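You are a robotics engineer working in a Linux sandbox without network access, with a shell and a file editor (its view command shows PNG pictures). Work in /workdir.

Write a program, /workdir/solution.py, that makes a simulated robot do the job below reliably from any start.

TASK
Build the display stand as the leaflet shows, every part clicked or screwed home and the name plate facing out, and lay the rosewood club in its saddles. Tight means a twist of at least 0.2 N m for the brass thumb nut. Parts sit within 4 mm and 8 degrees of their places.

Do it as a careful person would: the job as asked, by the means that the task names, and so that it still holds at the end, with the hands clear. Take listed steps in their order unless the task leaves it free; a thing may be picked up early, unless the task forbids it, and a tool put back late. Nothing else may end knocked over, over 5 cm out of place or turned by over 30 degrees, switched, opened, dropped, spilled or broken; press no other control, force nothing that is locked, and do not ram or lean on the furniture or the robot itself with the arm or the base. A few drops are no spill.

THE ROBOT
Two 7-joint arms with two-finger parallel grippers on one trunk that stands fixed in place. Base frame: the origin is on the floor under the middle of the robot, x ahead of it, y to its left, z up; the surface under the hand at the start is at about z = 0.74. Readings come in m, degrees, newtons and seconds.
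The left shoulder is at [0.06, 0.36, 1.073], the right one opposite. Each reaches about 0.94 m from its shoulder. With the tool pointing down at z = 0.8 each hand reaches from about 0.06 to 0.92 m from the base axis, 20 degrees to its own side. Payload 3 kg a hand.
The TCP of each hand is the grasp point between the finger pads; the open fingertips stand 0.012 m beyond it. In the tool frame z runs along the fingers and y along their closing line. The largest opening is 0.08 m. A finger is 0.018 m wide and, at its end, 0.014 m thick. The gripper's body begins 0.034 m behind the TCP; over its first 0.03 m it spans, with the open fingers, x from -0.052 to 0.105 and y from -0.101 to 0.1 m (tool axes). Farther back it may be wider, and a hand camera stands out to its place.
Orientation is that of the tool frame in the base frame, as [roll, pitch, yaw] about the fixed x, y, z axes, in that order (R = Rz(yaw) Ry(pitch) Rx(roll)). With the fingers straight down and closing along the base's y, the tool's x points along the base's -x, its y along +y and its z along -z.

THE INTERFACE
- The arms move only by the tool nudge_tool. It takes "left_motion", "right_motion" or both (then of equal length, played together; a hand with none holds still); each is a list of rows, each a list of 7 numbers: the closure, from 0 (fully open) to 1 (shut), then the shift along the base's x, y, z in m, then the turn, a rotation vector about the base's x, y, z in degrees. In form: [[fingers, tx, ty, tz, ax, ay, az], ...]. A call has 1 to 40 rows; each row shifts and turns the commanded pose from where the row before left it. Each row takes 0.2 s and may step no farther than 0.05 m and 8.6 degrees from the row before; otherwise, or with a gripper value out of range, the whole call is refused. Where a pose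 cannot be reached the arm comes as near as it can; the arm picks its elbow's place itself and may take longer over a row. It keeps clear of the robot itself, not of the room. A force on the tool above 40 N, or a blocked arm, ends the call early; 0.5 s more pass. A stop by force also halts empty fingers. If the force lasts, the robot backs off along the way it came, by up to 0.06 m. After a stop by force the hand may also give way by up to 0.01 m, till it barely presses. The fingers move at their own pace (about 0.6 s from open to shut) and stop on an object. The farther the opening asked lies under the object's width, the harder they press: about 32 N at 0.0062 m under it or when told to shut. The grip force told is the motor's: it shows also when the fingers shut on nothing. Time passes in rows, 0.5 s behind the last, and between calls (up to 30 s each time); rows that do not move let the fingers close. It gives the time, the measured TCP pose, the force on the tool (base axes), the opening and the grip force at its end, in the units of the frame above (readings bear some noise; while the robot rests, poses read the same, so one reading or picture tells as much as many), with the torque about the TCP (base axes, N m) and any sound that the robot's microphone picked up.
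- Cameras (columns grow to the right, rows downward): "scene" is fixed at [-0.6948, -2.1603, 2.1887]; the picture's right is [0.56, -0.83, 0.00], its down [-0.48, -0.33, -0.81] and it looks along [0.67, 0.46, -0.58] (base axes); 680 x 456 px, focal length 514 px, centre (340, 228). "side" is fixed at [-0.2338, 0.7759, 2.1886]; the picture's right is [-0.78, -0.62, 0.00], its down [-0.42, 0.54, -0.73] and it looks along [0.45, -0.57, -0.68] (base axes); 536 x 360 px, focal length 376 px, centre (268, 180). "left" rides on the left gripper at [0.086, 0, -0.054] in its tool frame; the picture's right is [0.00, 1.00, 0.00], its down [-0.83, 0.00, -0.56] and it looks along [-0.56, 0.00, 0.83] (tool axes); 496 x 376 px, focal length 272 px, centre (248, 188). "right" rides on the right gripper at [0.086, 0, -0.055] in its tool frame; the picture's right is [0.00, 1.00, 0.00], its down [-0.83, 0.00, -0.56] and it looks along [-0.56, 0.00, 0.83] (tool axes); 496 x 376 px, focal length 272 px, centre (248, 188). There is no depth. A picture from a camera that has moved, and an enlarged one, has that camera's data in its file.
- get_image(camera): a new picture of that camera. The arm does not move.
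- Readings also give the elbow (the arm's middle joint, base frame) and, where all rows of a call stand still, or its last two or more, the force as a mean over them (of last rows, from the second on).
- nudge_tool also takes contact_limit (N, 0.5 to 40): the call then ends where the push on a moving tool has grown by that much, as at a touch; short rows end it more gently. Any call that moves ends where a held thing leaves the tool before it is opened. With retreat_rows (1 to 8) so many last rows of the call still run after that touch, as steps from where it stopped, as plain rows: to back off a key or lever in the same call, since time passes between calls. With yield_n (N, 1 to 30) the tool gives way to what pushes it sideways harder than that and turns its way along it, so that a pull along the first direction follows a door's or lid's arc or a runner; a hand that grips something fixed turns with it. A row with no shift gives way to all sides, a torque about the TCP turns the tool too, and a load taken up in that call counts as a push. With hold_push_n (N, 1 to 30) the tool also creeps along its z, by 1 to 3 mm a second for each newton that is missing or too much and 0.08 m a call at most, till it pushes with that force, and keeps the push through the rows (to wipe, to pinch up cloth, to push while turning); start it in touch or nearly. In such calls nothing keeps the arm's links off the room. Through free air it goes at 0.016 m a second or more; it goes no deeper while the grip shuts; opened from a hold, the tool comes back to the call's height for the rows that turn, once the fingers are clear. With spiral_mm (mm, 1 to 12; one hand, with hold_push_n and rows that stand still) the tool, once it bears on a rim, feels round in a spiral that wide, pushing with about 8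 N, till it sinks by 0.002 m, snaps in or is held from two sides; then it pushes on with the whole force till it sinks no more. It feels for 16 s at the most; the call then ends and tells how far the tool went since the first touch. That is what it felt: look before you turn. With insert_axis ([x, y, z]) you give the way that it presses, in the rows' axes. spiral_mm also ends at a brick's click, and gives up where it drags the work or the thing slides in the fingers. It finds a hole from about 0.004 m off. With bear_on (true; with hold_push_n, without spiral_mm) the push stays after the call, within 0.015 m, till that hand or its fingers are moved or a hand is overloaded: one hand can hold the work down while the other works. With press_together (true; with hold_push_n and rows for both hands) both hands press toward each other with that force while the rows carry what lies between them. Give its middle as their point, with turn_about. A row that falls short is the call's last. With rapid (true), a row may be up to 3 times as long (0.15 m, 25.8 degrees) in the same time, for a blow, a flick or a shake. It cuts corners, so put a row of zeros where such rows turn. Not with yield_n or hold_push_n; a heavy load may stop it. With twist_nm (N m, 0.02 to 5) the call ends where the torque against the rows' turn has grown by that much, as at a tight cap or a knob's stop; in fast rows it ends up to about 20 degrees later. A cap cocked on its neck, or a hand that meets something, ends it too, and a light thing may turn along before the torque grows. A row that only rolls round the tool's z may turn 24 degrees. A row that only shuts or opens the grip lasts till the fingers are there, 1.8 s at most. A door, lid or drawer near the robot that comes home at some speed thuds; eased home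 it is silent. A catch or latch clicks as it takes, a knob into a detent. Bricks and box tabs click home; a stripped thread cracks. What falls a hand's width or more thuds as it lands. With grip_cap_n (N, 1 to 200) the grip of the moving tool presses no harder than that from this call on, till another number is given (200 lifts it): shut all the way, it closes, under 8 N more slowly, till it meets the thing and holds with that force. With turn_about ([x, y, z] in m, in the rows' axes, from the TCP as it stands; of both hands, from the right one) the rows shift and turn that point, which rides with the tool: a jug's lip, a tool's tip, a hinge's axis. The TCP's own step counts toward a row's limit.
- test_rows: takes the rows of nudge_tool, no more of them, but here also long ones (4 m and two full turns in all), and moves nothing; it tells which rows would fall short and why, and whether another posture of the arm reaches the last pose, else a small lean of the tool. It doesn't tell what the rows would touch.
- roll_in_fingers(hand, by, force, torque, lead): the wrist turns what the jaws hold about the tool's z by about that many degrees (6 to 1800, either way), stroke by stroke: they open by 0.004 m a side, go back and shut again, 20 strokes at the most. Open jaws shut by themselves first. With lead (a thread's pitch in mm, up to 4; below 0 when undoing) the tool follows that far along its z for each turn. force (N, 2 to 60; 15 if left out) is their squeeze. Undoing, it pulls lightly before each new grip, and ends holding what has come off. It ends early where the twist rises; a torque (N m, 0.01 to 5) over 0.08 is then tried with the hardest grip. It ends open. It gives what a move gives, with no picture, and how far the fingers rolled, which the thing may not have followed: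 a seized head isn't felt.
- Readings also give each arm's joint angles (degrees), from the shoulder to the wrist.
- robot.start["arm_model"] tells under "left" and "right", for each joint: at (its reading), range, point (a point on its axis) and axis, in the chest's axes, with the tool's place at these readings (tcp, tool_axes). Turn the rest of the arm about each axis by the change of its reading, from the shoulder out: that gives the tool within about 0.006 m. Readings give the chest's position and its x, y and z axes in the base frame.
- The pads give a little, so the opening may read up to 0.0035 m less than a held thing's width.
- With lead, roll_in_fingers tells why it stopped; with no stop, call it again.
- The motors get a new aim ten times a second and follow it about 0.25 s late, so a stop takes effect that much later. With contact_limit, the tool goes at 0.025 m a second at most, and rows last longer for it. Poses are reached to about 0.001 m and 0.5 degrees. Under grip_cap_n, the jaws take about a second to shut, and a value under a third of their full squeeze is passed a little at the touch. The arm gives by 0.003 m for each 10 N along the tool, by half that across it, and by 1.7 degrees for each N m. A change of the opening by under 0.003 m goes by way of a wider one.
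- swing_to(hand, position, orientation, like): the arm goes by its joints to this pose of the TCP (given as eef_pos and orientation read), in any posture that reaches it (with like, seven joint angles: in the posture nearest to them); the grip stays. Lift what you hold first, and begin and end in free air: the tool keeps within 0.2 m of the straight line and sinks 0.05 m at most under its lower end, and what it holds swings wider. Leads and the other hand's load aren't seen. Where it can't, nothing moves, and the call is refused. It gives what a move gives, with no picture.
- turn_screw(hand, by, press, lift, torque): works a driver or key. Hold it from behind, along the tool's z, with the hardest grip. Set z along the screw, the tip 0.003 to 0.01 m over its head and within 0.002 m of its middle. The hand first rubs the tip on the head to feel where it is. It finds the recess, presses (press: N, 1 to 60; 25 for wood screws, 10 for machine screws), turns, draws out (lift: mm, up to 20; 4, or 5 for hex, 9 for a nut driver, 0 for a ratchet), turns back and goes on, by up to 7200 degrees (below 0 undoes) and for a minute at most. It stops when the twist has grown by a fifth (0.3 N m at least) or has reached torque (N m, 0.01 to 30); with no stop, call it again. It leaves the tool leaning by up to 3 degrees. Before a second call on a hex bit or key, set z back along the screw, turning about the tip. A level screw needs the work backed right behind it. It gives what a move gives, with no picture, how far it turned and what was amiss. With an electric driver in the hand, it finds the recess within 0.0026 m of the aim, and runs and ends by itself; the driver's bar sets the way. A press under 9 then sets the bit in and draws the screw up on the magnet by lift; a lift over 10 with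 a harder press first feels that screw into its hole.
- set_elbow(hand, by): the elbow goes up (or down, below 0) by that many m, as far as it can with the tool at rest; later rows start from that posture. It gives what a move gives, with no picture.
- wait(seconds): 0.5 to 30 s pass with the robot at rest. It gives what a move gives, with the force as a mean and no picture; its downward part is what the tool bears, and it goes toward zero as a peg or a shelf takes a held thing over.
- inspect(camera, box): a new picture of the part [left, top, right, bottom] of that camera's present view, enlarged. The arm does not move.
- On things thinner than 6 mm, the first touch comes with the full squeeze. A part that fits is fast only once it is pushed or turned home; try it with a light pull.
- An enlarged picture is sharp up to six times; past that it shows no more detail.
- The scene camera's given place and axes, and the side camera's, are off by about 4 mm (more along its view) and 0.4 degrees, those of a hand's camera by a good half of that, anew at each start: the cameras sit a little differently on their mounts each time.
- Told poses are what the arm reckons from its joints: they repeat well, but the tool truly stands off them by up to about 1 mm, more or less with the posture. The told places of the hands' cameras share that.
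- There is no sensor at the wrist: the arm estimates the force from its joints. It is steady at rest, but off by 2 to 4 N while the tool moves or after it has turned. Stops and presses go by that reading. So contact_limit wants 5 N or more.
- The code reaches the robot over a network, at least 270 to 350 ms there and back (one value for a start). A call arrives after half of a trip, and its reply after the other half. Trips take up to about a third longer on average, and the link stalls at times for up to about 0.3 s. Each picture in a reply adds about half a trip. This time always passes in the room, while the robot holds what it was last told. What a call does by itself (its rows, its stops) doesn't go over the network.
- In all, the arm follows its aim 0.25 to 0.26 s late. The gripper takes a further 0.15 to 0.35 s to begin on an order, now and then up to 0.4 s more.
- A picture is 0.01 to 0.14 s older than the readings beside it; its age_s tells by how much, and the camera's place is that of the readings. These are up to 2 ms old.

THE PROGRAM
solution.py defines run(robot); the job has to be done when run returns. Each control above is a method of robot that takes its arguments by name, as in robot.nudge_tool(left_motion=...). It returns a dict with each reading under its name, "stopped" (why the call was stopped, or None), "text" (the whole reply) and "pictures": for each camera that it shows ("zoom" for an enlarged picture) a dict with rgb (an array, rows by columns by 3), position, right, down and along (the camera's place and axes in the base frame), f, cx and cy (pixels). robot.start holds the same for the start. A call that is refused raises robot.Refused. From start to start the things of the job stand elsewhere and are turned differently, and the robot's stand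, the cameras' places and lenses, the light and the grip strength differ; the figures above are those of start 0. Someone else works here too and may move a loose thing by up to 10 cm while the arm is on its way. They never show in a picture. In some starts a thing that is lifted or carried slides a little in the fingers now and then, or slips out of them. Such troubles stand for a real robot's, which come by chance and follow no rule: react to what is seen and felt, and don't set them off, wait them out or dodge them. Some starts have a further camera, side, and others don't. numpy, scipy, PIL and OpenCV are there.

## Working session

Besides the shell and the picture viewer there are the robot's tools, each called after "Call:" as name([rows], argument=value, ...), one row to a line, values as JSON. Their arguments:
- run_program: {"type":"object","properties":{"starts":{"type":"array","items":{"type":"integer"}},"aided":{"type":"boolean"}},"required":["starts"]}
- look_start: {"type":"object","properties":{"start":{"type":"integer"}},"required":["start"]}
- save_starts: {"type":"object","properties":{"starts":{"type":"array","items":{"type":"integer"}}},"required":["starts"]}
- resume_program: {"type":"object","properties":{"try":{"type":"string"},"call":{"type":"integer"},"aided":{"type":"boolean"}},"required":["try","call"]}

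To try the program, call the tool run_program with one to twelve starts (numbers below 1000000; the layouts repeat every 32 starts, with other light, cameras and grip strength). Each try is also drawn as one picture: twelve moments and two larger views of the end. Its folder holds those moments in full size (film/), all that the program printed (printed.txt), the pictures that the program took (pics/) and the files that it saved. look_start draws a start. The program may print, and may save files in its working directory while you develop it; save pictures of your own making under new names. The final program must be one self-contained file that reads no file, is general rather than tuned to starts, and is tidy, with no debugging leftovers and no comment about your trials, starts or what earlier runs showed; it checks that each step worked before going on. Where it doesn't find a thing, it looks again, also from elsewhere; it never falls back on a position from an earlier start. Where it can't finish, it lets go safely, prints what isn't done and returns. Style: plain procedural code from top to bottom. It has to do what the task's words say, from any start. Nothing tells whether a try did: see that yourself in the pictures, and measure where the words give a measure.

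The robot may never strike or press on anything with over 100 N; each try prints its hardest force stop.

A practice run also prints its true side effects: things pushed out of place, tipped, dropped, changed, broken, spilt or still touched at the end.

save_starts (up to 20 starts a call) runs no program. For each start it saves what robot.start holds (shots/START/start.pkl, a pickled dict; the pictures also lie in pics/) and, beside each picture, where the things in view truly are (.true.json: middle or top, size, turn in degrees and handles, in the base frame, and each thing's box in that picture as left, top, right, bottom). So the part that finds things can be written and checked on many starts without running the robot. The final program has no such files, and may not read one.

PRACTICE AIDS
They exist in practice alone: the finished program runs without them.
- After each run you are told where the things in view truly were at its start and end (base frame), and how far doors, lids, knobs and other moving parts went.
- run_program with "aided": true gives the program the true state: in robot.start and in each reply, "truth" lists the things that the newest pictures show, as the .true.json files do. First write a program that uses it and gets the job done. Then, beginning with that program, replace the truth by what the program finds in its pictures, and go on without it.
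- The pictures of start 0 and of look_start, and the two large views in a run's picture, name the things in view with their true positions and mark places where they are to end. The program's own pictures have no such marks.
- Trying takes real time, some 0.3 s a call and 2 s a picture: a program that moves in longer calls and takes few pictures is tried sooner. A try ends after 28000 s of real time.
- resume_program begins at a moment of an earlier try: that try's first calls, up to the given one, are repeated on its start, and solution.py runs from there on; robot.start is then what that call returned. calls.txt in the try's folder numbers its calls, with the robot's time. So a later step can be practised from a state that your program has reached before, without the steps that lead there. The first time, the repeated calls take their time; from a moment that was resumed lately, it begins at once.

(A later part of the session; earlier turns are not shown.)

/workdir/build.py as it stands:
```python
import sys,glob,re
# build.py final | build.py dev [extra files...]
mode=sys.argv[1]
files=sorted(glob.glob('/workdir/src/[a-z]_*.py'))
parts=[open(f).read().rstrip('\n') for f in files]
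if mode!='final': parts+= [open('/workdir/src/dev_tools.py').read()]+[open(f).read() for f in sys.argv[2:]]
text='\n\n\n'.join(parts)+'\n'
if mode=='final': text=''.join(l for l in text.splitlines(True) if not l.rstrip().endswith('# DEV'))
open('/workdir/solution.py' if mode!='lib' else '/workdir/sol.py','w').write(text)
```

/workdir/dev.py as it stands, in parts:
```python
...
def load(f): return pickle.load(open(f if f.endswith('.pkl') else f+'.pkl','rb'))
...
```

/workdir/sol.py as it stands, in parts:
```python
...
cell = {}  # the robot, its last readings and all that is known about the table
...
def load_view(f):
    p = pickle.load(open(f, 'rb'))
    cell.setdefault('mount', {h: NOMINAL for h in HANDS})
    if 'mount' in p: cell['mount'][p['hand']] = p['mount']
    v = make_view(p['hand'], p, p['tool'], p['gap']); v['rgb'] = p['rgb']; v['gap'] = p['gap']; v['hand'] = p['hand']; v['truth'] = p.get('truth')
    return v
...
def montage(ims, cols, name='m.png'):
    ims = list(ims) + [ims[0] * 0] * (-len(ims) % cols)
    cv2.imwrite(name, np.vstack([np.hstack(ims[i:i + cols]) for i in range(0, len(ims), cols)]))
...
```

```bash
cd /workdir && cat src/e_finding.py src/f_planning.py
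```

```text
# ---------------------------------------------------------------- finding things on the table

def make_chart(views, low, high, cell_size):
    """A top view of the table between two corners, whose layers are worked out when they are first needed."""
    xs, ys = (np.arange(low[axis], high[axis], cell_size) for axis in (0, 1))
    grid, parts = np.stack(np.meshgrid(xs, ys), -1), []
    points = np.dstack([grid, np.full(grid.shape[:2], cell['table'] + 0.02)])
    for view in views:
        rays = view['pose'][:3, 3] - points
        distance = np.linalg.norm(rays, axis=-1)
        rows, columns = np.nonzero(in_view(view, project(view, points), -30) & (rays[..., 2] > 0.45 * distance))
        if len(rows) > 50:
            window = slice(rows.min(), rows.max() + 1), slice(columns.min(), columns.max() + 1)
            parts.append((view, window, (rays[..., 2] / distance ** 3)[window].astype(np.float32)))
    return dict(parts=parts, size=cell_size, grid=grid, layers={})


def seen_on_plane(chart, height):
    """For each view: its window of the chart, what it shows of a level plane there, and how well it shows it."""
    for view, window, weight in chart['parts']:
        lens = np.array([[view['f'], 0, view['centre'][0] - 0.5], [0, view['f'], view['centre'][1] - 0.5], [0, 0, 1]])
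        plane = np.c_[np.eye(3, 2) * chart['size'], np.r_[chart['grid'][window][0, 0], height] - view['pose'][:3, 3]]
        warp = dict(M=lens @ view['pose'][:3, :3].T @ plane, dsize=weight.shape[::-1], flags=cv2.WARP_INVERSE_MAP | 1)
        clear = cv2.erode(cv2.warpPerspective(view['clear'].astype(np.float32), **warp), np.ones((3, 3)))
        yield window, cv2.warpPerspective(view['image'], **warp), weight * (clear > 0.99)


def layer(chart, level):
    """The plane so many cells above the table, over all views: its colours, and the cosine and sine of twice the
    angle of its edges."""
    if level not in chart['layers']:
        sums, channels = np.zeros((*chart['grid'].shape[:2], 6), np.float32), np.ones((1, 3), np.float32)
        for window, top, weight in seen_on_plane(chart, cell['table'] + level * chart['size']):
            dx, dy = cv2.Sobel(top, -1, 1, 0, scale=1 / 8), cv2.Sobel(top, -1, 0, 1, scale=1 / 8)
            cos, sin = cv2.transform(dy * dy - dx * dx, channels), cv2.transform(-2 * dx * dy, channels)
            norm = cv2.magnitude(cos, sin) + 0.16 * cv2.transform(top, channels) + 9
            sums[window] += np.dstack([top, cos / norm, sin / norm, np.ones_like(norm)]) * weight[..., None]
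        chart['layers'][level] = (sums[..., :5] / (sums[..., 5:] + 1e-3)).astype(np.float16)
    return chart['layers'][level].astype(np.float32)


def evidence(chart, level, sought):
    """For each cell, from -64 to 64, how well it shows a stuff, or an edge that runs at so many times 15 degrees."""
    plane = layer(chart, level)
    if sought in COLOURS:
        return -64 * np.minimum(tint_error(plane[..., :3], sought), 1)
    return 64 * (plane[..., 3] * np.cos(sought * np.pi / 6) + plane[..., 4] * np.sin(sought * np.pi / 6))


def match_pattern(chart, points, sought, sheets, pad):
    """For each cell, the mean evidence for a pattern of points laid there; sheets keeps what has been worked out."""
    cells = np.round(points / chart['size']).astype(int)
    common = (cells[:, 2] == cells[:, 2, None]).mean(1) > 0.05
    pattern = {(*place, what) for place, what, use in zip(cells.tolist(), sought, common) if use}
    rows, columns = chart['grid'].shape[:2]
    score = np.zeros((rows, columns), np.int16)
    for x, y, level, what in pattern:
        if (level, what) not in sheets:
            sheets[level, what] = np.pad(evidence(chart, level, what).astype(np.int16), pad)
        score += sheets[level, what][pad + y:pad + y + rows, pad + x:pad + x + columns]
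    return score / np.float32(64 * len(pattern))


def span(model):
    return np.ptp(model['bounds'], axis=0).max()


def candidates(chart, model, count):
    """The likeliest poses of a shape that stands upright on the table or in a tray."""
    places, tangents = outline(model, frame(), 10 * UP)
    step, pad = min(12, np.degrees(3 * chart['size'] / span(model))), int(span(model) / chart['size'])
    options = [frame(floor * MM * UP, turn('z', yaw)) for floor in model['floors']
               for yaw in np.arange(0, model['period'] or 1, step)]
    best, choice, sheets = np.full(chart['grid'].shape[:2], -1, np.float32), np.zeros(chart['grid'].shape[:2], int), {}
    for number, pose in enumerate(options):
        ways = np.round(heading(pose[:3, :3] @ tangents.T) / 15).astype(int) % 12
        score = match_pattern(chart, carry_points(pose, places), ways.tolist(), sheets, pad)
        score += 0.5 * match_pattern(chart, carry_points(pose, model['marks']), itertools.repeat(model['stuff']), sheets, pad)
        choice[score > best] = number
        best = np.maximum(best, score)
    for _ in range(count):
        peak = np.unravel_index(best.argmax(), best.shape)
        yield shifted(options[choice[peak]], np.r_[chart['grid'][peak], cell['table']]), float(best[peak])
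        best[np.linalg.norm(chart['grid'] - chart['grid'][peak], axis=-1) < 6 * chart['size']] = -1


def find_table_top(chart):
    """The outline of the table, as the hull of the largest patch of its wood."""
    wood = (tint_error(layer(chart, 0)[..., :3], 'table top') < 0.2).astype(np.uint8)
    wood = cv2.morphologyEx(wood, cv2.MORPH_OPEN, np.ones((4, 4)))
    _, patches, sizes, _ = cv2.connectedComponentsWithStats(cv2.dilate(wood, np.ones((9, 9))))
    largest = (patches == 1 + sizes[1:, cv2.CC_STAT_AREA].argmax()) & (wood > 0)
    return cv2.convexHull(chart['grid'][largest].astype(np.float32))


def from_table_edge(place):
    return cv2.pointPolygonTest(cell['table top'], (float(place[0]), float(place[1])), True)


def nudges_for(model):
    nudges = [frame(np.array(offset) * MM) for offset in ((5, 0, 0), (-5, 0, 0), (0, 6, 0), (0, -6, 0))]
    return nudges if model['period'] else []


def resting_doubt(model, height=2.0):
    return 4, 4, height, 0.01, 0.01, np.degrees(0.006 / span(model)) if model['period'] else 0.01


def faces_front(plate, views, others):
    """Whether the lettering is on the plate's front, going by the face that shows best in any of the views."""
    best, answer = 0, False
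    for side, view in itertools.product((-1, 1), views):
        face = carry_points(plate['pose'], spots(range(-48, 49, 2), (3 * side,), range(16, 37, 4)))
        free, ray = in_sight(view, face, others).reshape(49, 6), view['pose'][:3, 3] - face.mean(0)
        quality = side * ray @ plate['pose'][:3, 1] / (ray @ ray) * free.mean()
        if quality > best and free.mean() > 0.3:
            grey = sample(view['image'], project(view, face).reshape(49, 6, 2)).mean(2)
            contrast = np.abs(np.diff(grey, axis=0))[free[1:] & free[:-1]].mean() / grey[free].mean()
            best, answer = quality, (contrast > 0.02) == (side < 0)
    return answer


def set_on_floor(thing):
    """Puts a thing at just the height of the table or of a tray's floor, if it is near that."""
    in_tray = any('tray' in other['kind'] and distance_from([other], middle(thing)[None] * (1, 1, 0) + (cell['table'] + 0.002) * UP)[0] < 0
                  for other in others_than(thing))
    floor = cell['table'] + thing['model']['floors'][-1 if in_tray else 0] * MM
    if abs(thing['pose'][2, 3] - floor) < 0.0035:
        thing['pose'][2, 3] = floor


def appraise(thing, views, others):
    """Fits a likely thing to the nearest of the views, and rates how well it shows in them."""
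    model, probes = thing['model'], np.vstack([middle(thing), corners(thing)])
    views = sorted((view for view in views if in_view(view, project(view, probes)).sum() > 1),
                   key=lambda view: np.linalg.norm(view['pose'][:3, 3] - probes[0]))[:5 if span(model) < 0.1 else 8]
    thing['pose'], share = fit(thing, views, others, resting_doubt(model), (4, 2.5, 1.5), nudges_for(model))
    backward = thing['kind'] == 'plate' and not faces_front(thing, views, others)
    return share - 0.3 * colour_error(thing, views, others) - 0.3 * backward


def overlaps(thing, others):
    """Whether a thing would lie within or under one of the others; trays only count among themselves."""
    inner = carry_points(thing['pose'], body_points(thing['model']))
    rivals = [other for other in others if ('tray' in other['kind']) == ('tray' in thing['kind'])]
    return any(np.mean(distance_from(rivals, inner + rise * UP) < -0.001) > 0.12 for rise in (0, 0.007))


def search(views, wanted, low, high):
    """Looks between two corners for the kinds listed, large ones first, and takes in the things that it finds."""
    charts, found = {size: make_chart(views, low, high, size) for size in (0.002, 0.004)}, []
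    for size, chart in sorted(charts.items(), reverse=True):
        rated = []
        for kind in dict.fromkeys(kind for kind in wanted if (span(SHAPES[kind]) > 0.15) == (size > 0.003)):
            for pose, score in candidates(chart, SHAPES[kind], 5 + 2 * wanted.count(kind)):
                for flip in (0, 180) if SHAPES[kind]['period'] == 360 else (0,):
                    thing = make_thing(kind, pose @ frame(rotation=turn('z', flip)))
                    rated.append((appraise(thing, views, cell['things']) + 0.3 * score, thing))
                    thing['note'] = (round(score, 2), round(rated[-1][0], 2), cell.get('seen'))  # DEV
        cell['rated'] = cell.get('rated', []) + rated  # DEV
        for rating, thing in sorted(rated, key=lambda entry: -entry[0]):
            lacking = wanted.count(thing['kind']) > sum(other['kind'] == thing['kind'] for other in found)
            lacking &= not any(other['kind'] == thing['kind'] and apart(other['pose'], thing['pose']) < 0.008 for other in cell['phantoms']) or rating > 0.7
            if rating > 0.4 and lacking and from_table_edge(middle(thing)) > 0 and not overlaps(thing, cell['things']):
                found.append(thing)
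                cell['things'].append(thing)
    return found
# ---------------------------------------------------------------- planning grips and ways

FINGER = np.vstack([skin((-9, 0, -8), (9, 14.5, 12), 4), skin((-10, 7, -20), (10, 22, -8), 6),
                    skin((-12, 8, -34), (12, 29, -20), 6)])
HAND_BODY = np.vstack([skin((-32, -101, -70), (32, 101, -34), 9), skin((-52, -18, -70), (105, 18, -34), 9),
                       skin((-55, -100, -130), (105, 100, -100), 30), skin((-60, -60, -300), (60, 60, -130), 40)])
SLACK = 0.009  # how much wider than a part the fingers open
DETOUR = 0.4  # the cost of setting a part down on the way


def hand_points(gap):
    finger = FINGER + (0, gap / 2, 0)
    return np.vstack([finger, finger * (1, -1, 1), HAND_BODY])


def room_for(points, obstacles):
    """1 where the points have room all round, though they may be just above a floor; 0 where they touch."""
    sunk = min(distance_from(obstacles, points, 0.001).min(), points[:, 2].min() - cell['table'])
    return min((sunk + 0.002) / 0.001, distance_from(obstacles, points + 0.006 * UP, 0.006).min() / 0.006)


def raised(pose, load=()):
    """The pose at the height from which the hand and its load (points in the tool frame) pass over all but the leaflet."""
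    tops = [corners(thing)[:, 2].max() for thing in cell['things'] if thing['kind'] != 'leaflet' and 'held' not in thing]
    ceiling = max(tops + [cell['table'] + 0.08])
    lowest = carry_points(pose, np.vstack([hand_points(0.04), *load]))[:, 2].min()
    return shifted(pose, max(ceiling + 0.018 - lowest, 0) * UP)


def grips(part):
    """The ways to hold a part, plain ones first: the tool's pose in its frame, the width there, and the load."""
    model, found = part['model'], []
    tilts = [(pitch, 0) for pitch in range(-50, 51, 10)]
    tilts += list(itertools.product((-20, 0, 20), (-16, -8, 8, 16))) if part['kind'] == 'club' else []
    body = body_points(model, max(12, span(model) / MM / 20))
    for (rank, handle), (yaw, width), (pitch, roll) in itertools.product(
            enumerate(model['handles']), model['widths'].items(), tilts):
        pose = tool_pose(np.array(handle) * MM, yaw, pitch, roll)
        tips = carry_points(pose, hand_points(width * MM + SLACK)[:2 * len(FINGER)])
        pose = shifted(pose, (pose[2, 3] - 0.012 - tips[:, 2].min()) * UP)
        found.append(dict(pose=pose, width=width * MM, load=carry_points(inverse(pose), body),
                          tilted=bool(pitch or roll), cost=(pitch / 42) ** 2 + (roll / 25) ** 2 + 0.06 * rank))
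    return sorted(found, key=lambda grip: grip['cost'])


def best_stance(hand, grip, pose, period, obstacles):
    """Of the turns that leave a part at this pose the same, the one that suits the grip best, with its rating."""
    lift = raised(pose @ grip['pose'], [grip['load']])[2, 3] - (pose @ grip['pose'])[2, 3]
    options = []
    for spin in range(0, 360, period or 15):
        turned = pose @ frame(rotation=turn('z', spin))
        place = turned @ grip['pose']
        if reach_margin(hand, place) > 0 and not was_refused(hand, place):
            options.append((min(arm_ease(hand, place), arm_ease(hand, shifted(place, lift * UP))), turned))
    best = 0, None
    for ease, turned in sorted(options, key=lambda option: -option[0]):
        if ease > best[0]:
            points = carry_points(turned @ grip['pose'], hand_points(grip['width'] + SLACK))
            rating = min(ease, room_for(points, obstacles))
            best = max(best, (rating, turned), key=lambda entry: entry[0])
    return best


def was_refused(hand, place):
    return any(hand == other and apart(place, pose) < 0.006 and np.linalg.norm(turn_between(place, pose)) < 8
               for other, pose in cell['refused'])


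def stances(part, pose, only=None):
    """For each hand and grip that can hold the part at this pose: the cost, and the part's pose turned to suit."""
    obstacles = [thing for thing in others_than(part) if distance_from([thing], pose[None, :3, 3], 0.3)[0] < 0.25]
    found = {}
    for (number, grip), hand in itertools.product(enumerate(grips(part)), HANDS):
        if only is None or (hand, number) in only:
            rating, turned = best_stance(hand, grip, pose, part['model']['period'], obstacles)
            if rating > 0:
                found[hand, number] = dict(cost=2 * (1 - rating) ** 2 + grip['cost'] / 2, pose=turned, grip=grip)
    return found


def best_move(part, sources, targets):
    plans = [dict(part=part, hand=key[0], grip=sources[key]['grip'], source=sources[key]['pose'], target=targets[key]['pose'],
                  cost=sources[key]['cost'] + targets[key]['cost']) for key in sources if key in targets]
    return min(plans, key=lambda plan: plan['cost'], default=dict(cost=np.inf))


def free_spots(part, count):
    """Poses on the bare table where the part could wait, the ones that both arms reach first."""
    low, high = cell['table top'][:, 0].min(0), cell['table top'][:, 0].max(0)
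    places = spots(*(np.arange(a, b, 7) for a, b in zip(low / MM, high / MM)), (cell['table'] / MM + 6,))
    room = np.minimum(distance_from(others_than(part), places, 0.07), [1.6 * from_table_edge(place) for place in places])
    reach = [np.linalg.norm(places[:, :2] - cell['shoulder'][hand][:2], axis=1) for hand in HANDS]
    merit = room - np.maximum(np.maximum(*reach) - 0.72, 0) / 3 - np.maximum(0.36 - np.minimum(*reach), 0) / 3
    body = body_points(part['model'], 8)
    for _ in range(count):
        place = places[merit.argmax()]
        merit[np.linalg.norm(places - place, axis=1) < 0.05] = -np.inf
        for yaw in range(0, part['model']['period'] or 1, 45):
            pose = frame((*place[:2], cell['table']), turn('z', yaw))
            points = carry_points(pose, body)
            if distance_from(others_than(part), points).min() > 0.008 and min(map(from_table_edge, points[::3])) > 0.004:
                yield pose


def choose_plan(parts, seat):
    """The best way to bring one of the parts to the seat, or else to a spot from where it can go there."""
    best = dict(cost=np.inf)
    for part in parts:
        sources, targets = stances(part, part['pose']), stances(part, seat)
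        for target in targets.values():
            target['cost'] += target['grip']['cost'] + 3 * (part['kind'] == 'nut' and target['grip']['tilted'])
        best = min(best, dict(best_move(part, sources, targets), final=True), key=lambda plan: plan['cost'])
        least = sum(min((stance['cost'] for stance in end.values()), default=np.inf) for end in (sources, targets))
        for spot in free_spots(part, 14):
            if best['cost'] <= least + DETOUR + 0.1:
                break
            between = stances(part, spot, sources.keys() | targets.keys())
            first = best_move(part, sources, between)
            cost = first['cost'] + DETOUR + best_move(part, between, targets)['cost']
            best = min(best, dict(first, final=False, cost=cost), key=lambda plan: plan['cost'])
    return best if best['cost'] < np.inf else None


def route(hand, start, goal, load=()):
    """The poses by which the tool goes up from start and across to above goal, round the leaflet and its own shoulder."""
    ends = raised(start, load), raised(goal, load)
    first, last = (np.r_[pose[:3, 3], tool_angles(hand, pose)] for pose in ends)
    points = np.vstack([hand_points(WIDEST)[::5], *load])
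    leaflets = [thing for thing in cell['things'] if thing['kind'] == 'leaflet']
    best = -np.inf, None
    for share, radius in [(0.5, None), *itertools.product((0.5, 0.2, 0.8), (0.55, 0.45, 0.38))]:
        via = first + (last - first) * share
        if radius:
            via[:2] = cell['shoulder'][hand][:2] + radius * unit(via[:2] - cell['shoulder'][hand][:2])
        path = [tool_pose(stop[:3], *stop[3:]) for stop in np.vstack([np.linspace(first, via, 7), np.linspace(via, last, 7)])]
        rating = min(min(arm_ease(hand, pose) + 0.3, distance_from(leaflets, carry_points(pose, points)).min() / 0.03, 1) for pose in path)
        if rating > best[0] + 0.05:
            best = rating, [path[7]] if radius else []
        if rating > 0.95:
            break
    return [ends[0], *best[1], ends[1]]
```

```bash
cd /workdir && cat src/g_looking.py src/h_steps.py src/dev_tools.py
```

```text
# ---------------------------------------------------------------- getting about, and looking

FIXTURES = ['plinth', 'leaflet', 'brass tray', 'pillar tray']


def things_of(kind):
    return [thing for thing in cell['things'] if thing['kind'] == kind]


def load_of(hand):
    return [carry_points(thing['held'], body_points(thing['model'], 12))
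            for thing in cell['things'] if 'held' in thing and thing['hand'] == hand]


def park(hand):
    """Takes an arm out of the other's way, and brings its elbow back on top."""
    rest = tool_pose((0.36, 0.6 * SIDE[hand], 1.02), 0)
    if apart(tool(hand), rest) > 0.02:
        move(hand, *route(hand, tool(hand), rest, load_of(hand)), pace=0.049, settle=0)
    if np.abs(reading(hand, 'joint angles')[[2, 4]]).max() > 25 or apart(tool(hand), rest) > 0.02:
        try:
            command('swing_to', hand=hand, position=rest[:3, 3].tolist(), orientation=[180, 0, 180],
                    like=[-39, -15, 0, 140, 0, 55, -39])
        except cell['robot'].Refused as refusal:
            print('    refused', refusal)  # DEV
            move(hand, rest)


def make_way_for(hand):
    park(HANDS[1 - HANDS.index(hand)])


def travel(hand, goal):
    """Takes the tool to above the goal."""
    make_way_for(hand)
    return move(hand, *route(hand, tool(hand), goal, load_of(hand)))


def lookouts(rows):
    """The hands and poses from which the table is surveyed, for rows of x and pitch."""
    return [(hand, tool_pose((x, y * SIDE[hand], cell['table'] + 0.23), 0, pitch)) for hand in HANDS
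            for number, (x, pitch) in enumerate(rows) for y in (0.54, 0.32, 0.1)[::1 - 2 * (number % 2)]]


NEAR_ROWS = (0.42, -22), (0.56, -15)


def far_row():
    return (min(cell['stand']['pose'][0, 3] + 0.11, 0.76), -5),


def tour(stops):
    views = []
    for hand, pose in stops:
        travel(hand, pose)
        views.append(take_view(hand))
    return views


def table_corners():
    return cell['table top'][:, 0].min(0) - 0.02, cell['table top'][:, 0].max(0) + 0.02


def survey():
    """Sets up both cameras and finds all things of the job; tells whether the plinth was among them."""
    for hand in HANDS:
        park(hand)
    views = []
    for hand in HANDS:
        stops = [stop for stop in lookouts(NEAR_ROWS) if stop[0] == hand]
        for _, pose in stops[1:4]:
            travel(hand, pose)
            if calibrate(hand) > 0.8:
                break
        views += tour(stops)
    for rows in ((0.62, 0),), ((0.5, -5), (0.62, -15)), ():
        cell['table top'] = find_table_top(make_chart(views, (0.1, -1), (1.3, 1), 0.004))
        if search(views, ['plinth'], *table_corners()) or not rows:
            break
        views += tour(lookouts(rows))
    if not things_of('plinth'):
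        return False
    cell['stand'] = things_of('plinth')[0]
    views += tour(lookouts(far_row())[::-1])
    cell['table top'] = find_table_top(make_chart(views, (0.1, -1), (1.3, 1), 0.004))
    search(views, FIXTURES[1:] + [kind for kind, _, _ in STEPS], *table_corners())
    cell['table'] = cell['table'] + np.median([min(thing['pose'][2, 3] - cell['table'] - np.array(thing['model']['floors']) * MM, key=abs)
                                               for thing in cell['things']])
    for thing in cell['things']:
        set_on_floor(thing)
    report()  # DEV
    return True


def look_for(kind, place=None):
    """Surveys the table for a thing that has gone astray: first round its last place, then all over."""
    stops = lookouts(NEAR_ROWS + far_row())
    rounds = [(stops, *table_corners())]
    if place is not None:
        near = sorted(range(len(stops)), key=lambda number: np.linalg.norm(stops[number][1][:2, 3] - place[:2]))[:5]
        rounds.insert(0, ([stops[number] for number in sorted(near)], place[:2] - 0.2, place[:2] + 0.2))
    for stops, low, high in rounds:
        found = search(tour(stops), [kind], low, high)
        print('! look_for', kind, place, [(thing['pose'][:3, 3], thing['note'][:2]) for thing in found])  # DEV
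        if found:
            set_on_floor(found[0])
            return found[0]
    return None


def lose(part, place):
    cell['things'] = others_than(part)
    cell['phantoms'].append(part)
    look_for(part['kind'], place)


def still_there(hand, part):
    """Takes a close picture of a part at rest and corrects its pose; tells whether it is in the picture."""
    views, others = [take_view(hand, corners(part, 0.012))], others_than(part)
    pose, share = fit(part, views, others, resting_doubt(part['model'], 0.3), (5, 3, 1.5, 1), nudges_for(part['model']))
    rating = share - 0.3 * colour_error(dict(part, pose=pose), views, others)
    note('look', part, pose, share, rating, views)  # DEV
    if rating > 0.45:
        part['pose'] = pose
    return rating > 0.45


def sight_stand(hand, views):
    """Corrects the pose of the stand; tells whether it is in the pictures."""
    stand = cell['stand']
    if sum(len(visible_edges(stand, view, others_than(stand))[0]) for view in views) < 150:
        return True
    level = frame((*stand['pose'][:2, 3], cell['table'] + 0.024), turn('z', heading(stand['pose'][:3, 0])))
    pose, share = fit(dict(stand, pose=level), views, others_than(stand), (5, 5, 0.7, 0.2, 0.2, 1.5), (7, 4, 2.5, 1.5, 1))
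    note('stand', stand, pose, share, share, views)  # DEV
    if share > 0.3:
        stand['pose'] = pose
    return share > 0.3


def sight_held(hand, part, view):
    """Corrects the pose of a part in the fingers."""
    part['pose'] = tool(hand) @ part['held']
    spin = 1 if part['model']['period'] else 0.01
    pose, share = fit(part, [view], others_than(part), (2, 2, 0.7, 1, 1, spin), (4, 2.5, 1.5, 1, 0.7))
    note('held', part, pose, share, share, [view])  # DEV
    if share > 0.25:
        part['pose'], part['held'] = pose, inverse(tool(hand)) @ pose
# ---------------------------------------------------------------- handling the parts

def holds(hand, width):
    return max(width - 0.006, 0.002) < finger_gap(hand) < width + 0.004


def clear_of(hand, part, pose):
    """The tool's pose, raised till the fingertips are just above the part."""
    tips = carry_points(pose, FINGER + (0, finger_gap(hand) / 2, 0))[:, 2].min()
    top = corners(part)[:, 2].max() if part['kind'] != 'club' else pose[2, 3] + 0.02
    return shifted(pose, max(top + 0.006 - tips, 0.012) * UP)


def refuse(hand, place):
    cell['refused'].append((hand, place))
    return False


def can_carry_out(plan):
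    """Tests the arm's whole way, and bars the stance where it would fall short."""
    hand, grip = plan['hand'], plan['grip']
    source, target = plan['source'] @ grip['pose'], plan['target'] @ grip['pose']
    way = route(hand, tool(hand), source) + [source]
    if not can_follow(hand, way):
        return refuse(hand, source)
    return can_follow(hand, way + route(hand, source, target, [grip['load']]) + [target]) or refuse(hand, target)


def workable_plan(kind, seat):
    for attempt in range(25):
        plan = choose_plan(things_of(kind), seat)
        if plan is None:
            return None
        make_way_for(plan['hand'])
        if np.abs(reading(plan['hand'], 'joint angles')[2]) > 45 or attempt == 3:
            park(plan['hand'])
        if can_carry_out(plan):
            return plan
    return None


def pick_up(plan):
    """Looks at the part from afar and from close by, grips it and lifts it; tells whether it is in the hand."""
    hand, part, grip = plan['hand'], plan['part'], plan['grip']
    spin, planned = inverse(part['pose']) @ plan['source'], plan['source'] @ grip['pose']
    ask_gap(hand, grip['width'] + SLACK)
    if not travel(hand, planned):
        return refuse(hand, planned)
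    for close in (False, True):
        if not still_there(hand, part):
            lose(part, middle(part))
            return False
        place = part['pose'] @ spin @ grip['pose']
        if apart(place, planned) > 0.005:
            return False
        if not close and not move(hand, clear_of(hand, part, place), pace=0.005, contact_limit=8):
            return refuse(hand, planned)
    move(hand, place, pace=0.003, contact_limit=6)
    if apart(tool(hand), place) > 0.0025:
        return refuse(hand, planned)
    set_gap(hand, 0)
    if not holds(hand, grip['width']):
        set_gap(hand, max(finger_gap(hand), grip['width']) + SLACK)
        return refuse(hand, planned)
    part.update(hand=hand, held=inverse(tool(hand)) @ part['pose'] @ spin)
    move(hand, shifted(tool(hand), 0.025 * UP), pace=0.008, settle=0)
    return in_hand(plan)


def in_hand(plan):
    """Tells whether the part is still held, and goes looking for it if it has slipped out."""
    hand, part = plan['hand'], plan['part']
    if 'held' in part and not holds(hand, plan['grip']['width']):
        print('! SLIPPED', part['kind'], tool(hand)[:3, 3], finger_gap(hand))  # DEV
        del part['held']
        lose(part, tool(hand)[:3, 3])
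    return 'held' in part


def carry_to(plan, pose):
    """Carries the part to above a pose; tells whether it has come there."""
    for _ in range(2):
        arrived = travel(plan['hand'], pose @ inverse(plan['part']['held']))
        if not in_hand(plan) or arrived:
            break
    return arrived and 'held' in plan['part']


def let_go(plan):
    hand, part = plan['hand'], plan['part']
    part['pose'] = tool(hand) @ part.pop('held')
    set_gap(hand, plan['grip']['width'] + SLACK)
    move(hand, clear_of(hand, part, tool(hand)), pace=0.008)


def lower(hand, goal):
    """Lowers the tool gently till it meets something; gives its height above the goal."""
    move(hand, shifted(goal, -0.004 * UP), pace=0.002, settle=0, contact_limit=6)
    return tool(hand)[2, 3] - goal[2, 3]


def set_aside(plan):
    """Stands the part on the table: where the plan has it wait, or else wherever there is room."""
    hand, part = plan['hand'], plan['part']
    more = (best_stance(hand, plan['grip'], spot, part['model']['period'], others_than(part))[1] for spot in free_spots(part, 20))
    for spot in itertools.chain([] if plan['final'] else [plan['target']], more):
        if spot is not None and carry_to(plan, spot):
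            sight_held(hand, part, take_view(hand, carry_points(tool(hand) @ part['held'] @ inverse(part['pose']), corners(part, 0.008))))
            goal = spot @ inverse(part['held'])
            if move(hand, shifted(goal, 0.008 * UP), pace=0.005, contact_limit=6) and lower(hand, goal) < 0.003 and in_hand(plan):
                let_go(plan)
                part['pose'] = frame((*part['pose'][:2, 3], cell['table']), turn('z', heading(part['pose'][:3, 0])))
        if not in_hand(plan):
            return


def screw_tight(hand):
    """Runs the nut down its stud; tells whether it has come tight."""
    for _ in range(5):
        reply = command('roll_in_fingers', hand=hand, by=1800, force=20, torque=0.3, lead=1.5)
        if 'twist' in reply['text']:
            return True
    return False


def bring_home(plan, seat, depth):
    """Sights the held part over its seat (given in the stand's frame), and pushes or screws it home."""
    hand, part, stand = plan['hand'], plan['part'], cell['stand']
    if not carry_to(plan, stand['pose'] @ seat):
        return False
    view = take_view(hand)
    sight_held(hand, part, view)
    if not sight_stand(hand, [view]):
        return False
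    for _ in range(3):
        move(hand, shifted(stand['pose'] @ seat @ inverse(part['held']), (depth + 0.007) * UP), pace=0.01)
        if not in_hand(plan):
            return False
        part['pose'] = tool(hand) @ part['held']
        around = np.vstack([corners(part, 0.006), corners(dict(part, pose=stand['pose'] @ seat), 0.006)])
        views = [take_view(hand), take_view(hand, around)]
        sight_held(hand, part, views[1])
        sight_stand(hand, views)
        goal = stand['pose'] @ seat @ inverse(part['held'])
        move(hand, shifted(goal, (depth + 0.003) * UP), pace=0.003)
        height = lower(hand, shifted(goal, depth * UP) if part['kind'] == 'nut' else goal)
        print('    lowered', round(height * 1e3, 1), ((tool(hand) - goal)[:3, 3] * 1e3).round(1))  # DEV
        if not in_hand(plan):
            return False
        if part['kind'] == 'nut':
            if height < 0.0025:
                return screw_tight(hand)
            continue
        if height > 0.003 and part['kind'] != 'club':
            nudge(hand, still_rows(hand, 3), hold_push_n=8, spiral_mm=3, insert_axis=[0, 0, -1])
        if tool(hand)[2, 3] - goal[2, 3] < 0.004:
            if part['kind'] != 'club':
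                move(hand, shifted(tool(hand), -0.01 * UP), pace=0.002, settle=0, contact_limit=14)
            print('    pressed', ((tool(hand) - goal)[:3, 3] * 1e3).round(1))  # DEV
            return in_hand(plan)
    return False


def is_seated(hand, part, seat):
    """Looks at a part that has been let go, and tells whether it sits in its seat."""
    stand = cell['stand']
    sight_stand(hand, [take_view(hand)])
    part['pose'] = stand['pose'] @ seat
    views, spin = [take_view(hand, corners(part, 0.012))], 3 if part['model']['period'] else 0.01
    part['pose'], share = fit(part, views, others_than(part), (3, 3, 2, 2, 2, spin), (5, 3, 1.5, 1))
    error = inverse(stand['pose'] @ seat) @ part['pose']
    note('seated', dict(part, pose=stand['pose'] @ seat), part['pose'], share, share, views)  # DEV
    return share > 0.25 and np.linalg.norm(error[:3, 3]) < 0.003 and lean(error) < 5


def join_stand(part, foot):
    """From now on the part counts as a piece of the stand."""
    stand, pieces = cell['stand']['model'], part['model']
    edges, solids = (np.c_[rows[:, :3] + foot, rows[:, 3:]] for rows in (pieces['edges'], pieces['solids']))
    cell['stand']['model'] = shape([stand['edges'], edges], np.vstack([stand['solids'], solids]),
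                                   stand['stuff'], stand['marks'], 360, floors=stand['floors'])
    cell['things'] = others_than(part)


def mount(kind, foot, depth):
    """Carries out one step of the leaflet; tells whether the part is in its place."""
    cell['refused'] = []
    for _ in range(12):
        if not things_of(kind) and not look_for(kind):
            return False
        plan = workable_plan(kind, cell['stand']['pose'] @ frame(foot))
        if plan is None:
            return False
        seat = inverse(cell['stand']['pose']) @ plan['target']
        print('  plan', plan['hand'], 'final' if plan['final'] else 'stage', round(plan['cost'], 2), plan['source'][:3, 3], tool_angles(plan['hand'], plan['source'] @ plan['grip']['pose']).round(), plan['target'][:3, 3], tool_angles(plan['hand'], plan['target'] @ plan['grip']['pose']).round(), reading(plan['hand'], 'joint angles'))  # DEV
        if not pick_up(plan):
            continue
        if plan['final'] and bring_home(plan, seat, depth):
            let_go(plan)
            if is_seated(plan['hand'], plan['part'], seat):
                join_stand(plan['part'], foot)
                return True
        elif 'held' in plan['part']:
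            set_aside(plan)
    return False


def run(robot):
    cell.update(robot=robot, reading=robot.start, things=[], refused=[], phantoms=[], table=0.74, mount={}, lens={},
                closure={hand: 0.0 for hand in HANDS},
                shoulder={hand: np.array(robot.start['chest position']) + (0.06, 0.36 * SIDE[hand], 0) for hand in HANDS})
    left = list(STEPS)
    if survey():
        while left:
            kind, foot, depth = left[0]
            print('STEP', kind, foot, cell['reading']['time_s'])  # DEV
            if not mount(kind, np.array(foot) * MM, depth * MM):
                break
            del left[0]
    for hand in HANDS:
        park(hand)
    print('Not done: ' + ', '.join(kind for kind, _, _ in left) if left else 'The stand is built and the club is on it.')
import pickle, time
np.set_printoptions(suppress=True, linewidth=200, precision=4)
NAMES = {'walnut plinth': 'plinth', 'red leather panel': 'panel', 'wooden token': 'token', 'silver washer': 'washer', 'name plate': 'plate', 'rosewood club': 'club', 'brass thumb nut': 'nut', 'silver concho': 'concho'}
VERBOSE = [1]
import builtins, os
def print(*a, **k):
    if 'robot' not in cell: return builtins.print(*a, **k)
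    with open('log.txt', 'a') as f: builtins.print(*a, file=f)
    t = str(a[0])
    if t.startswith(('Not done', 'The stand', '!')): builtins.print(*a)
def watch(T):
    seen = cell.setdefault('truth', [])
    for t in T:
        if 'yaw' in t and not any(o['name'] == t['name'] and np.abs(np.subtract(o['centre'], t['centre'])).max() < 0.003 and abs(o['tilt'] - t['tilt']) < 3 for o in seen):
            held = [p for p in cell['things'] if 'held' in p and p['kind'] == NAMES.get(t['name'], t['name'])]
            if cell['reading']['time_s'] > 100 and not held: print('        truth', t['name'], t['centre'], 'yaw', t['yaw'], 'tilt', t['tilt'])
            seen.append(t)
class Spy:
    def __init__(self, robot): self.robot, self.start, self.Refused = robot, robot.start, robot.Refused; self.n = 0
    def __getattr__(self, name):
        def call(**k):
            self.n += 1
            r = getattr(self.robot, name)(**k)
            if r.get('truth') and r.get('pictures'): cell['last truth'] = r['truth']; watch(r['truth'])
            return r
        return call
real_run = run
def run(robot):
    real_run(Spy(robot))
def trace(name, arguments, reply):
    cell['calls'] = cell.get('calls', 0) + 1
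    opts = {k: v for k, v in arguments.items() if 'motion' not in k}
    h = arguments.get('hand') or ('left' if 'left_motion' in arguments else 'right')
    known = ('eef_pos', 'orientation', 'ft_force', 'mean force', 'wrist_torque', 'finger_gap', 'grasp_force', 'joint angles', 'elbow', 'chest position', 'chest axes', 'time_s', 'truth', 'stops so far', 'head pan, tilt')
    extra = [l for l in reply['text'].split('\n') if l.strip() and not l.split(':')[0].endswith(known) and 'joints allow' not in l]
    extra = ' '.join(extra).replace('the force on the tool changed by as much as was asked', 'TOUCH').replace("; the commanded pose now lies on the row's line, as far along as the tool got", '').replace('; the commanded pose is now the measured one', '')
    if VERBOSE[0] > 1 or (VERBOSE[0] and (extra or reply['stopped'])):
        print('   ', f"#{cell['robot'].n}", round(reply['time_s'], 1), name[:5], h[0], ' '.join(f'{k[:6]}={np.round(v, 3) if k != "hand" else ""}' for k, v in opts.items()), (reading(h, 'eef_pos') * 1e3).round(1), 'F', reading(h, 'ft_force'), 'gap', round(reply[h + '_finger_gap'] * 1e3, 1), '|', extra[:330])
def truth_things(T):
    out = []
    for t in T:
        kind = NAMES.get(t['name'], t['name'])
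        if kind not in SHAPES: continue
        z = t['foot_top_z'][0]
        if kind == 'plinth': z += 0.024
        if kind == 'club': z = t['centre'][2] - 0.034
        if kind in SHAPES: out.append(dict(kind=kind, model=SHAPES[kind], pose=frame([*t['centre'][:2], z], turn('z', t['yaw'])), tilt=t['tilt']))
    return out
def shot(h, name, box=None):
    r = cell['robot'].get_image(camera=h) if box is None else cell['robot'].inspect(camera=h, box=box)
    pic = list(r['pictures'].values())[0]
    pic['tool'] = tool(h); pic['gap'] = float(reading(h, 'finger_gap')); pic['truth'] = r.get('truth'); pic['hand'] = h
    cv2.imwrite(name + '.png', pic['rgb'][:, :, ::-1]); pickle.dump(pic, open(name + '.pkl', 'wb'))
    return r
NOMINAL = frame((0.0857, 0, -0.0548), np.array([(0, 1, 0), (-0.8269, 0, -0.5623), (-0.5623, 0, 0.8269)]).T)
def keep(view, picture, hand):
    cell['shots'] = n = cell.get('shots', 0) + 1
    view['n'] = n
    pickle.dump(dict(rgb=picture['rgb'], f=picture['f'], cx=picture['cx'], cy=picture['cy'], tool=view['tool'], gap=float(reading(hand, 'finger_gap')), hand=hand, mount=cell['mount'][hand], truth=cell.get('last truth')), open(f'v{n:03d}.pkl', 'wb'))
def load_view(f):
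    p = pickle.load(open(f, 'rb'))
    cell.setdefault('mount', {h: NOMINAL for h in HANDS})
    if 'mount' in p: cell['mount'][p['hand']] = p['mount']
    v = make_view(p['hand'], p, p['tool'], p['gap']); v['rgb'] = p['rgb']; v['gap'] = p['gap']; v['hand'] = p['hand']; v['truth'] = p.get('truth')
    return v
def draw(view, items, sc=1.0, others=()):
    im = view['image'].clip(0, 255).astype(np.uint8)[:, :, ::-1].copy() if 'rgb' not in view else view['rgb'][:, :, ::-1].copy()
    im[~view['clear']] = im[~view['clear']] // 2 + np.array([0, 0, 60], np.uint8)
    im = cv2.resize(im, None, fx=sc, fy=sc, interpolation=cv2.INTER_CUBIC)
    for thing in items:
        P, T = visible_edges(thing, view, [o for o in others if o is not thing]); pose = thing['pose']
        for u in project(view, carry_points(pose, P)):
            cv2.circle(im, (int((u[0] * sc - .5) * 16), int((u[1] * sc - .5) * 16)), 10, (0, 255, 0), -1, cv2.LINE_AA, 4)
    return im
def montage(ims, cols, name='m.png'):
    ims = list(ims) + [ims[0] * 0] * (-len(ims) % cols)
    cv2.imwrite(name, np.vstack([np.hstack(ims[i:i + cols]) for i in range(0, len(ims), cols)]))
def report():
    print('table', cell['table'], 'top', table_corners())
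    for t in cell['things']: print('   ', t['kind'], (t['pose'][:3, 3] * 1e3).round(1), round(heading(t['pose'][:3, 0]), 1), t.get('note', ())[:2])
def note(what, thing, pose, share, rating, views):
    d = inverse(thing['pose']) @ pose
    print(f"      {what} {thing['kind']} v{views[-1].get('n')} share {share:.2f} rating {rating:.2f} moved", (d[:3, 3] * 1e3).round(1), Rotation.from_matrix(d[:3, :3]).as_rotvec(degrees=True).round(1))
    pickle.dump(dict(what=what, thing=thing, pose=pose, share=share, views=[v.get('n') for v in views], others=[o for o in cell['things'] if o['kind'] != thing['kind'] or apart(o['pose'], thing['pose']) > 0.02], table=cell['table']), open(f"n{views[-1].get('n'):03d}_{what}.pkl", 'wb'))

def snapshot(tag=''):
    n = cell['robot'].n
    pickle.dump({k: v for k, v in cell.items() if k not in ('robot', 'rated')}, open(f's{n:03d}.pkl', 'wb'))
    print('   snapshot', n, tag)
def restore(robot, folder, n):
    cell.update(pickle.load(open(f'/workdir/runs/{folder}/s{n:03d}.pkl', 'rb')))
    cell.update(robot=Spy(robot), reading=robot.start); cell['robot'].n = n
    for t in cell['things']: t['model'] = SHAPES[t['kind']]
    for kind, foot, _ in STEPS[:cell.get('done', 0)]: join_stand(make_thing(kind, frame()), np.array(foot) * MM)
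```

```bash
cd /workdir && grep -n "under" runs/020_start66/log.txt | head -30; cat x_hand.py; cat t10.py; cat t8.py; cat t5.py
```

```text
25:under washer 27
26:under washer 28
39:under nut 34
40:under nut 35
53:under concho 41
54:under concho 42
61:under panel 46
62:under panel 47
69:under token 51
70:under token 52
77:under plate 56
78:under plate 57
85:under slim pillar 61
86:under slim pillar 62
93:under small saddle 66
94:under small saddle 67
101:under large saddle 71
102:under large saddle 72
def run(robot):
    robot = Spy(robot)
    cell.update(robot=robot, reading=robot.start, things=[], refused=[], phantoms=[], table=0.74, mount={}, lens={},
                closure={hand: 0.0 for hand in HANDS},
                shoulder={hand: np.array(robot.start['chest position']) + (0.06, 0.36 * SIDE[hand], 0) for hand in HANDS})
    survey(); snapshot()
    P = np.array([0.42, 0, 1.05])
    def level(hand, back, spin):
        s = SIDE[hand]
        R = turn('x', -90 * s) @ turn('z', spin * s) @ FINGERS_DOWN
        return frame(P + (0, back * s, 0), R)
    def go(hand, goal):
        via = tool_pose(goal[:3, 3] + (0, 0.1 * SIDE[hand], 0), tool_angles(hand, goal)[0])
        ok = can_follow(hand, [via, goal]) and move(hand, via, goal)
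        print('go', hand, ok, tool(hand)[:3, 3], reading(hand, 'joint angles'), reading(hand, 'elbow'))
        return via
    for kind in ('washer', 'nut', 'concho', 'panel', 'token', 'plate', 'slim pillar', 'small saddle', 'large saddle'):
        part = things_of(kind)[0]
        for attempt in range(4):
            src = stances(part, part['pose'])
            plan = dict(best_move(part, src, src), final=False); plan['target'] = plan['source']
            if pick_up(plan): break
        else: continue
        A = plan['hand']; B = HANDS[1 - HANDS.index(A)]
        move(A, raised(tool(A), load_of(A)))
        via_a = go(A, level(A, 0, -45))
        ask_gap(B, 0.08)
        via_b = go(B, level(B, 0.13, -45))
        for k, back in enumerate((0.13, 0.07)):
            move(B, level(B, back, -45))
            v = take_view(B, corners(part, 0.006)); print('under', kind, v['n'])
            pickle.dump(part, open(f'u{v["n"]:03d}.pkl', 'wb'))
        if kind in ('washer', 'nut'):
            ask_gap(B, plan['grip']['width'] + SLACK)
            for back in (0.04, 0.025, 0.012, 0.004):
                print('near', back, move(B, level(B, back, -45), pace=0.004, contact_limit=8), tool(B)[:3, 3], cell['reading']['text'][-200:].replace('\n', ' '))
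            take_view(B); take_view(A); robot.get_image(camera='scene')
            move(B, level(B, 0.1, -45), pace=0.01)
        move(B, via_b); park(B); move(A, via_a)
        if in_hand(plan): set_aside(plan)
from sol import *
import sys
cell.update(table=0.74,things=[])
ims=[]
for a in sys.argv[2:]:
    n=pickle.load(open(f'runs/{sys.argv[1]}/n{a}.pkl','rb'))
    v=load_view(f'runs/{sys.argv[1]}/v{n["views"][-1]:03d}.pkl')
    th=dict(n['thing'],pose=n['pose'])
    im=draw(v,[th],1.0,n['others']); ims.append(cv2.resize(im,(496,376)))
    print(a,round(n['share'],2),len(visible_edges(th,v,n['others'])[0]))
montage(ims,min(len(ims),3))
from sol import *
import glob,sys
def run_views(R,ns): return [dict(load_view(f'{R}/v{n:03d}.pkl'),n=n) for n in ns]
if __name__=='__main__':
    cell.update(table=0.74,things=[])
    V=[v for v in run_views('runs/012_start50',range(1,25)) if v['f']<300]
    th=make_thing('small saddle',frame((0.827,0.548,0.74),turn('z',-5)))
    vs=sorted([v for v in V if in_view(v,project(v,middle(th)[None]))[0]],key=lambda v:apart(v['pose'],th['pose']))
    print([v['n'] for v in vs]); ims=[]
    for v in vs[:6]:
        u=project(v,middle(th)).astype(int); im=np.pad(v['rgb'][:,:,::-1],((60,60),(60,60),(0,0)))[u[1]:u[1]+120,u[0]:u[0]+120]; ims.append(cv2.resize(im,None,fx=2.5,fy=2.5))
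    montage(ims,6)
    chart=make_chart(V,(0.33,-0.56),(1.18,0.74),0.002)
    for p,sc in candidates(chart,SHAPES['small saddle'],14):
        t=make_thing('small saddle',p); r=appraise(t,V,[]); print(p[:3,3],round(heading(p[:3,0])),round(sc,2),round(r,2),cell['seen'])
    print(appraise(th,V,[]),th['pose'][:3,3],cell['seen'])
from t import *
cell['table']=0.74
WANT=['plinth','leaflet','brass tray','pillar tray']+[k for k,_,_ in STEPS]
rows=[]
for s in map(int,sys.argv[1:]):
    views,T=survey_views(s); cell['things']=[]; cell['phantoms']=[]; cell['rated']=[]
    t0=time.time(); cell['table top']=find_table_top(make_chart(views,(0.2,-0.9),(1.3,0.9),0.004)); H=cell['table top'][:,0]; cl=[t for t in T if t['kind']=='club'][0]['pose'][:2,3]; print('  table',H.min(0)-cl,H.max(0)-cl,round(cv2.contourArea(H),2))
    F=search(views,WANT,(0.2,-0.8),(1.2,0.8))
    bad=[]
    for t in T:
        c=[f for f in F if f['kind']==t['kind']]
        f=min(c,key=lambda f:apart(f['pose'],t['pose']),default=None)
        if f is None: bad.append((t['kind'],'MISSING',t['pose'][:3,3])); continue
        e=np.r_[(f['pose']-t['pose'])[:3,3]*1e3,wrap(heading(f['pose'][:3,0])-heading(t['pose'][:3,0]),t['model']['period'] or 1e-9)]
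        rows.append((s,t['kind'],e,f['note']))
        if np.abs(e[:3]).max()>3 or abs(e[3])>3: bad.append((t['kind'],e.round(1),f['note'][:2]))
    false=[(r,th['kind'],tuple(th['pose'][:2,3].round(3).tolist())) for r,th in cell['rated'] if not any(apart(th['pose'],t['pose'])<0.015 and t['kind']==th['kind'] for t in T) and not overlaps(th,T) and from_table_edge(middle(th))>0]
    print(s,len(T),len(F),round(time.time()-t0,1),bad,'false',[(round(r,2),k,p) for r,k,p in sorted(false,reverse=True)[:3]],flush=True)
pickle.dump(rows,open(f'rows{sys.argv[1]}.pkl','wb'))
```

```bash
cd /workdir && python build.py lib && cat > t12.py <<'E'
from sol import *
cell.update(table=0.74,things=[])
ims=[]
for n in (28,35,42,47,52,57,62,67,72):
    v=load_view(f'runs/020_start66/v{n:03d}.pkl'); p=pickle.load(open(f'runs/020_start66/u{n:03d}.pkl','rb'))
    im=v['rgb'][:,:,::-1].copy()
    ims.append(cv2.resize(im,(496,376)))
montage(ims,3)
E
python t12.py
```

```text
(no output)
```

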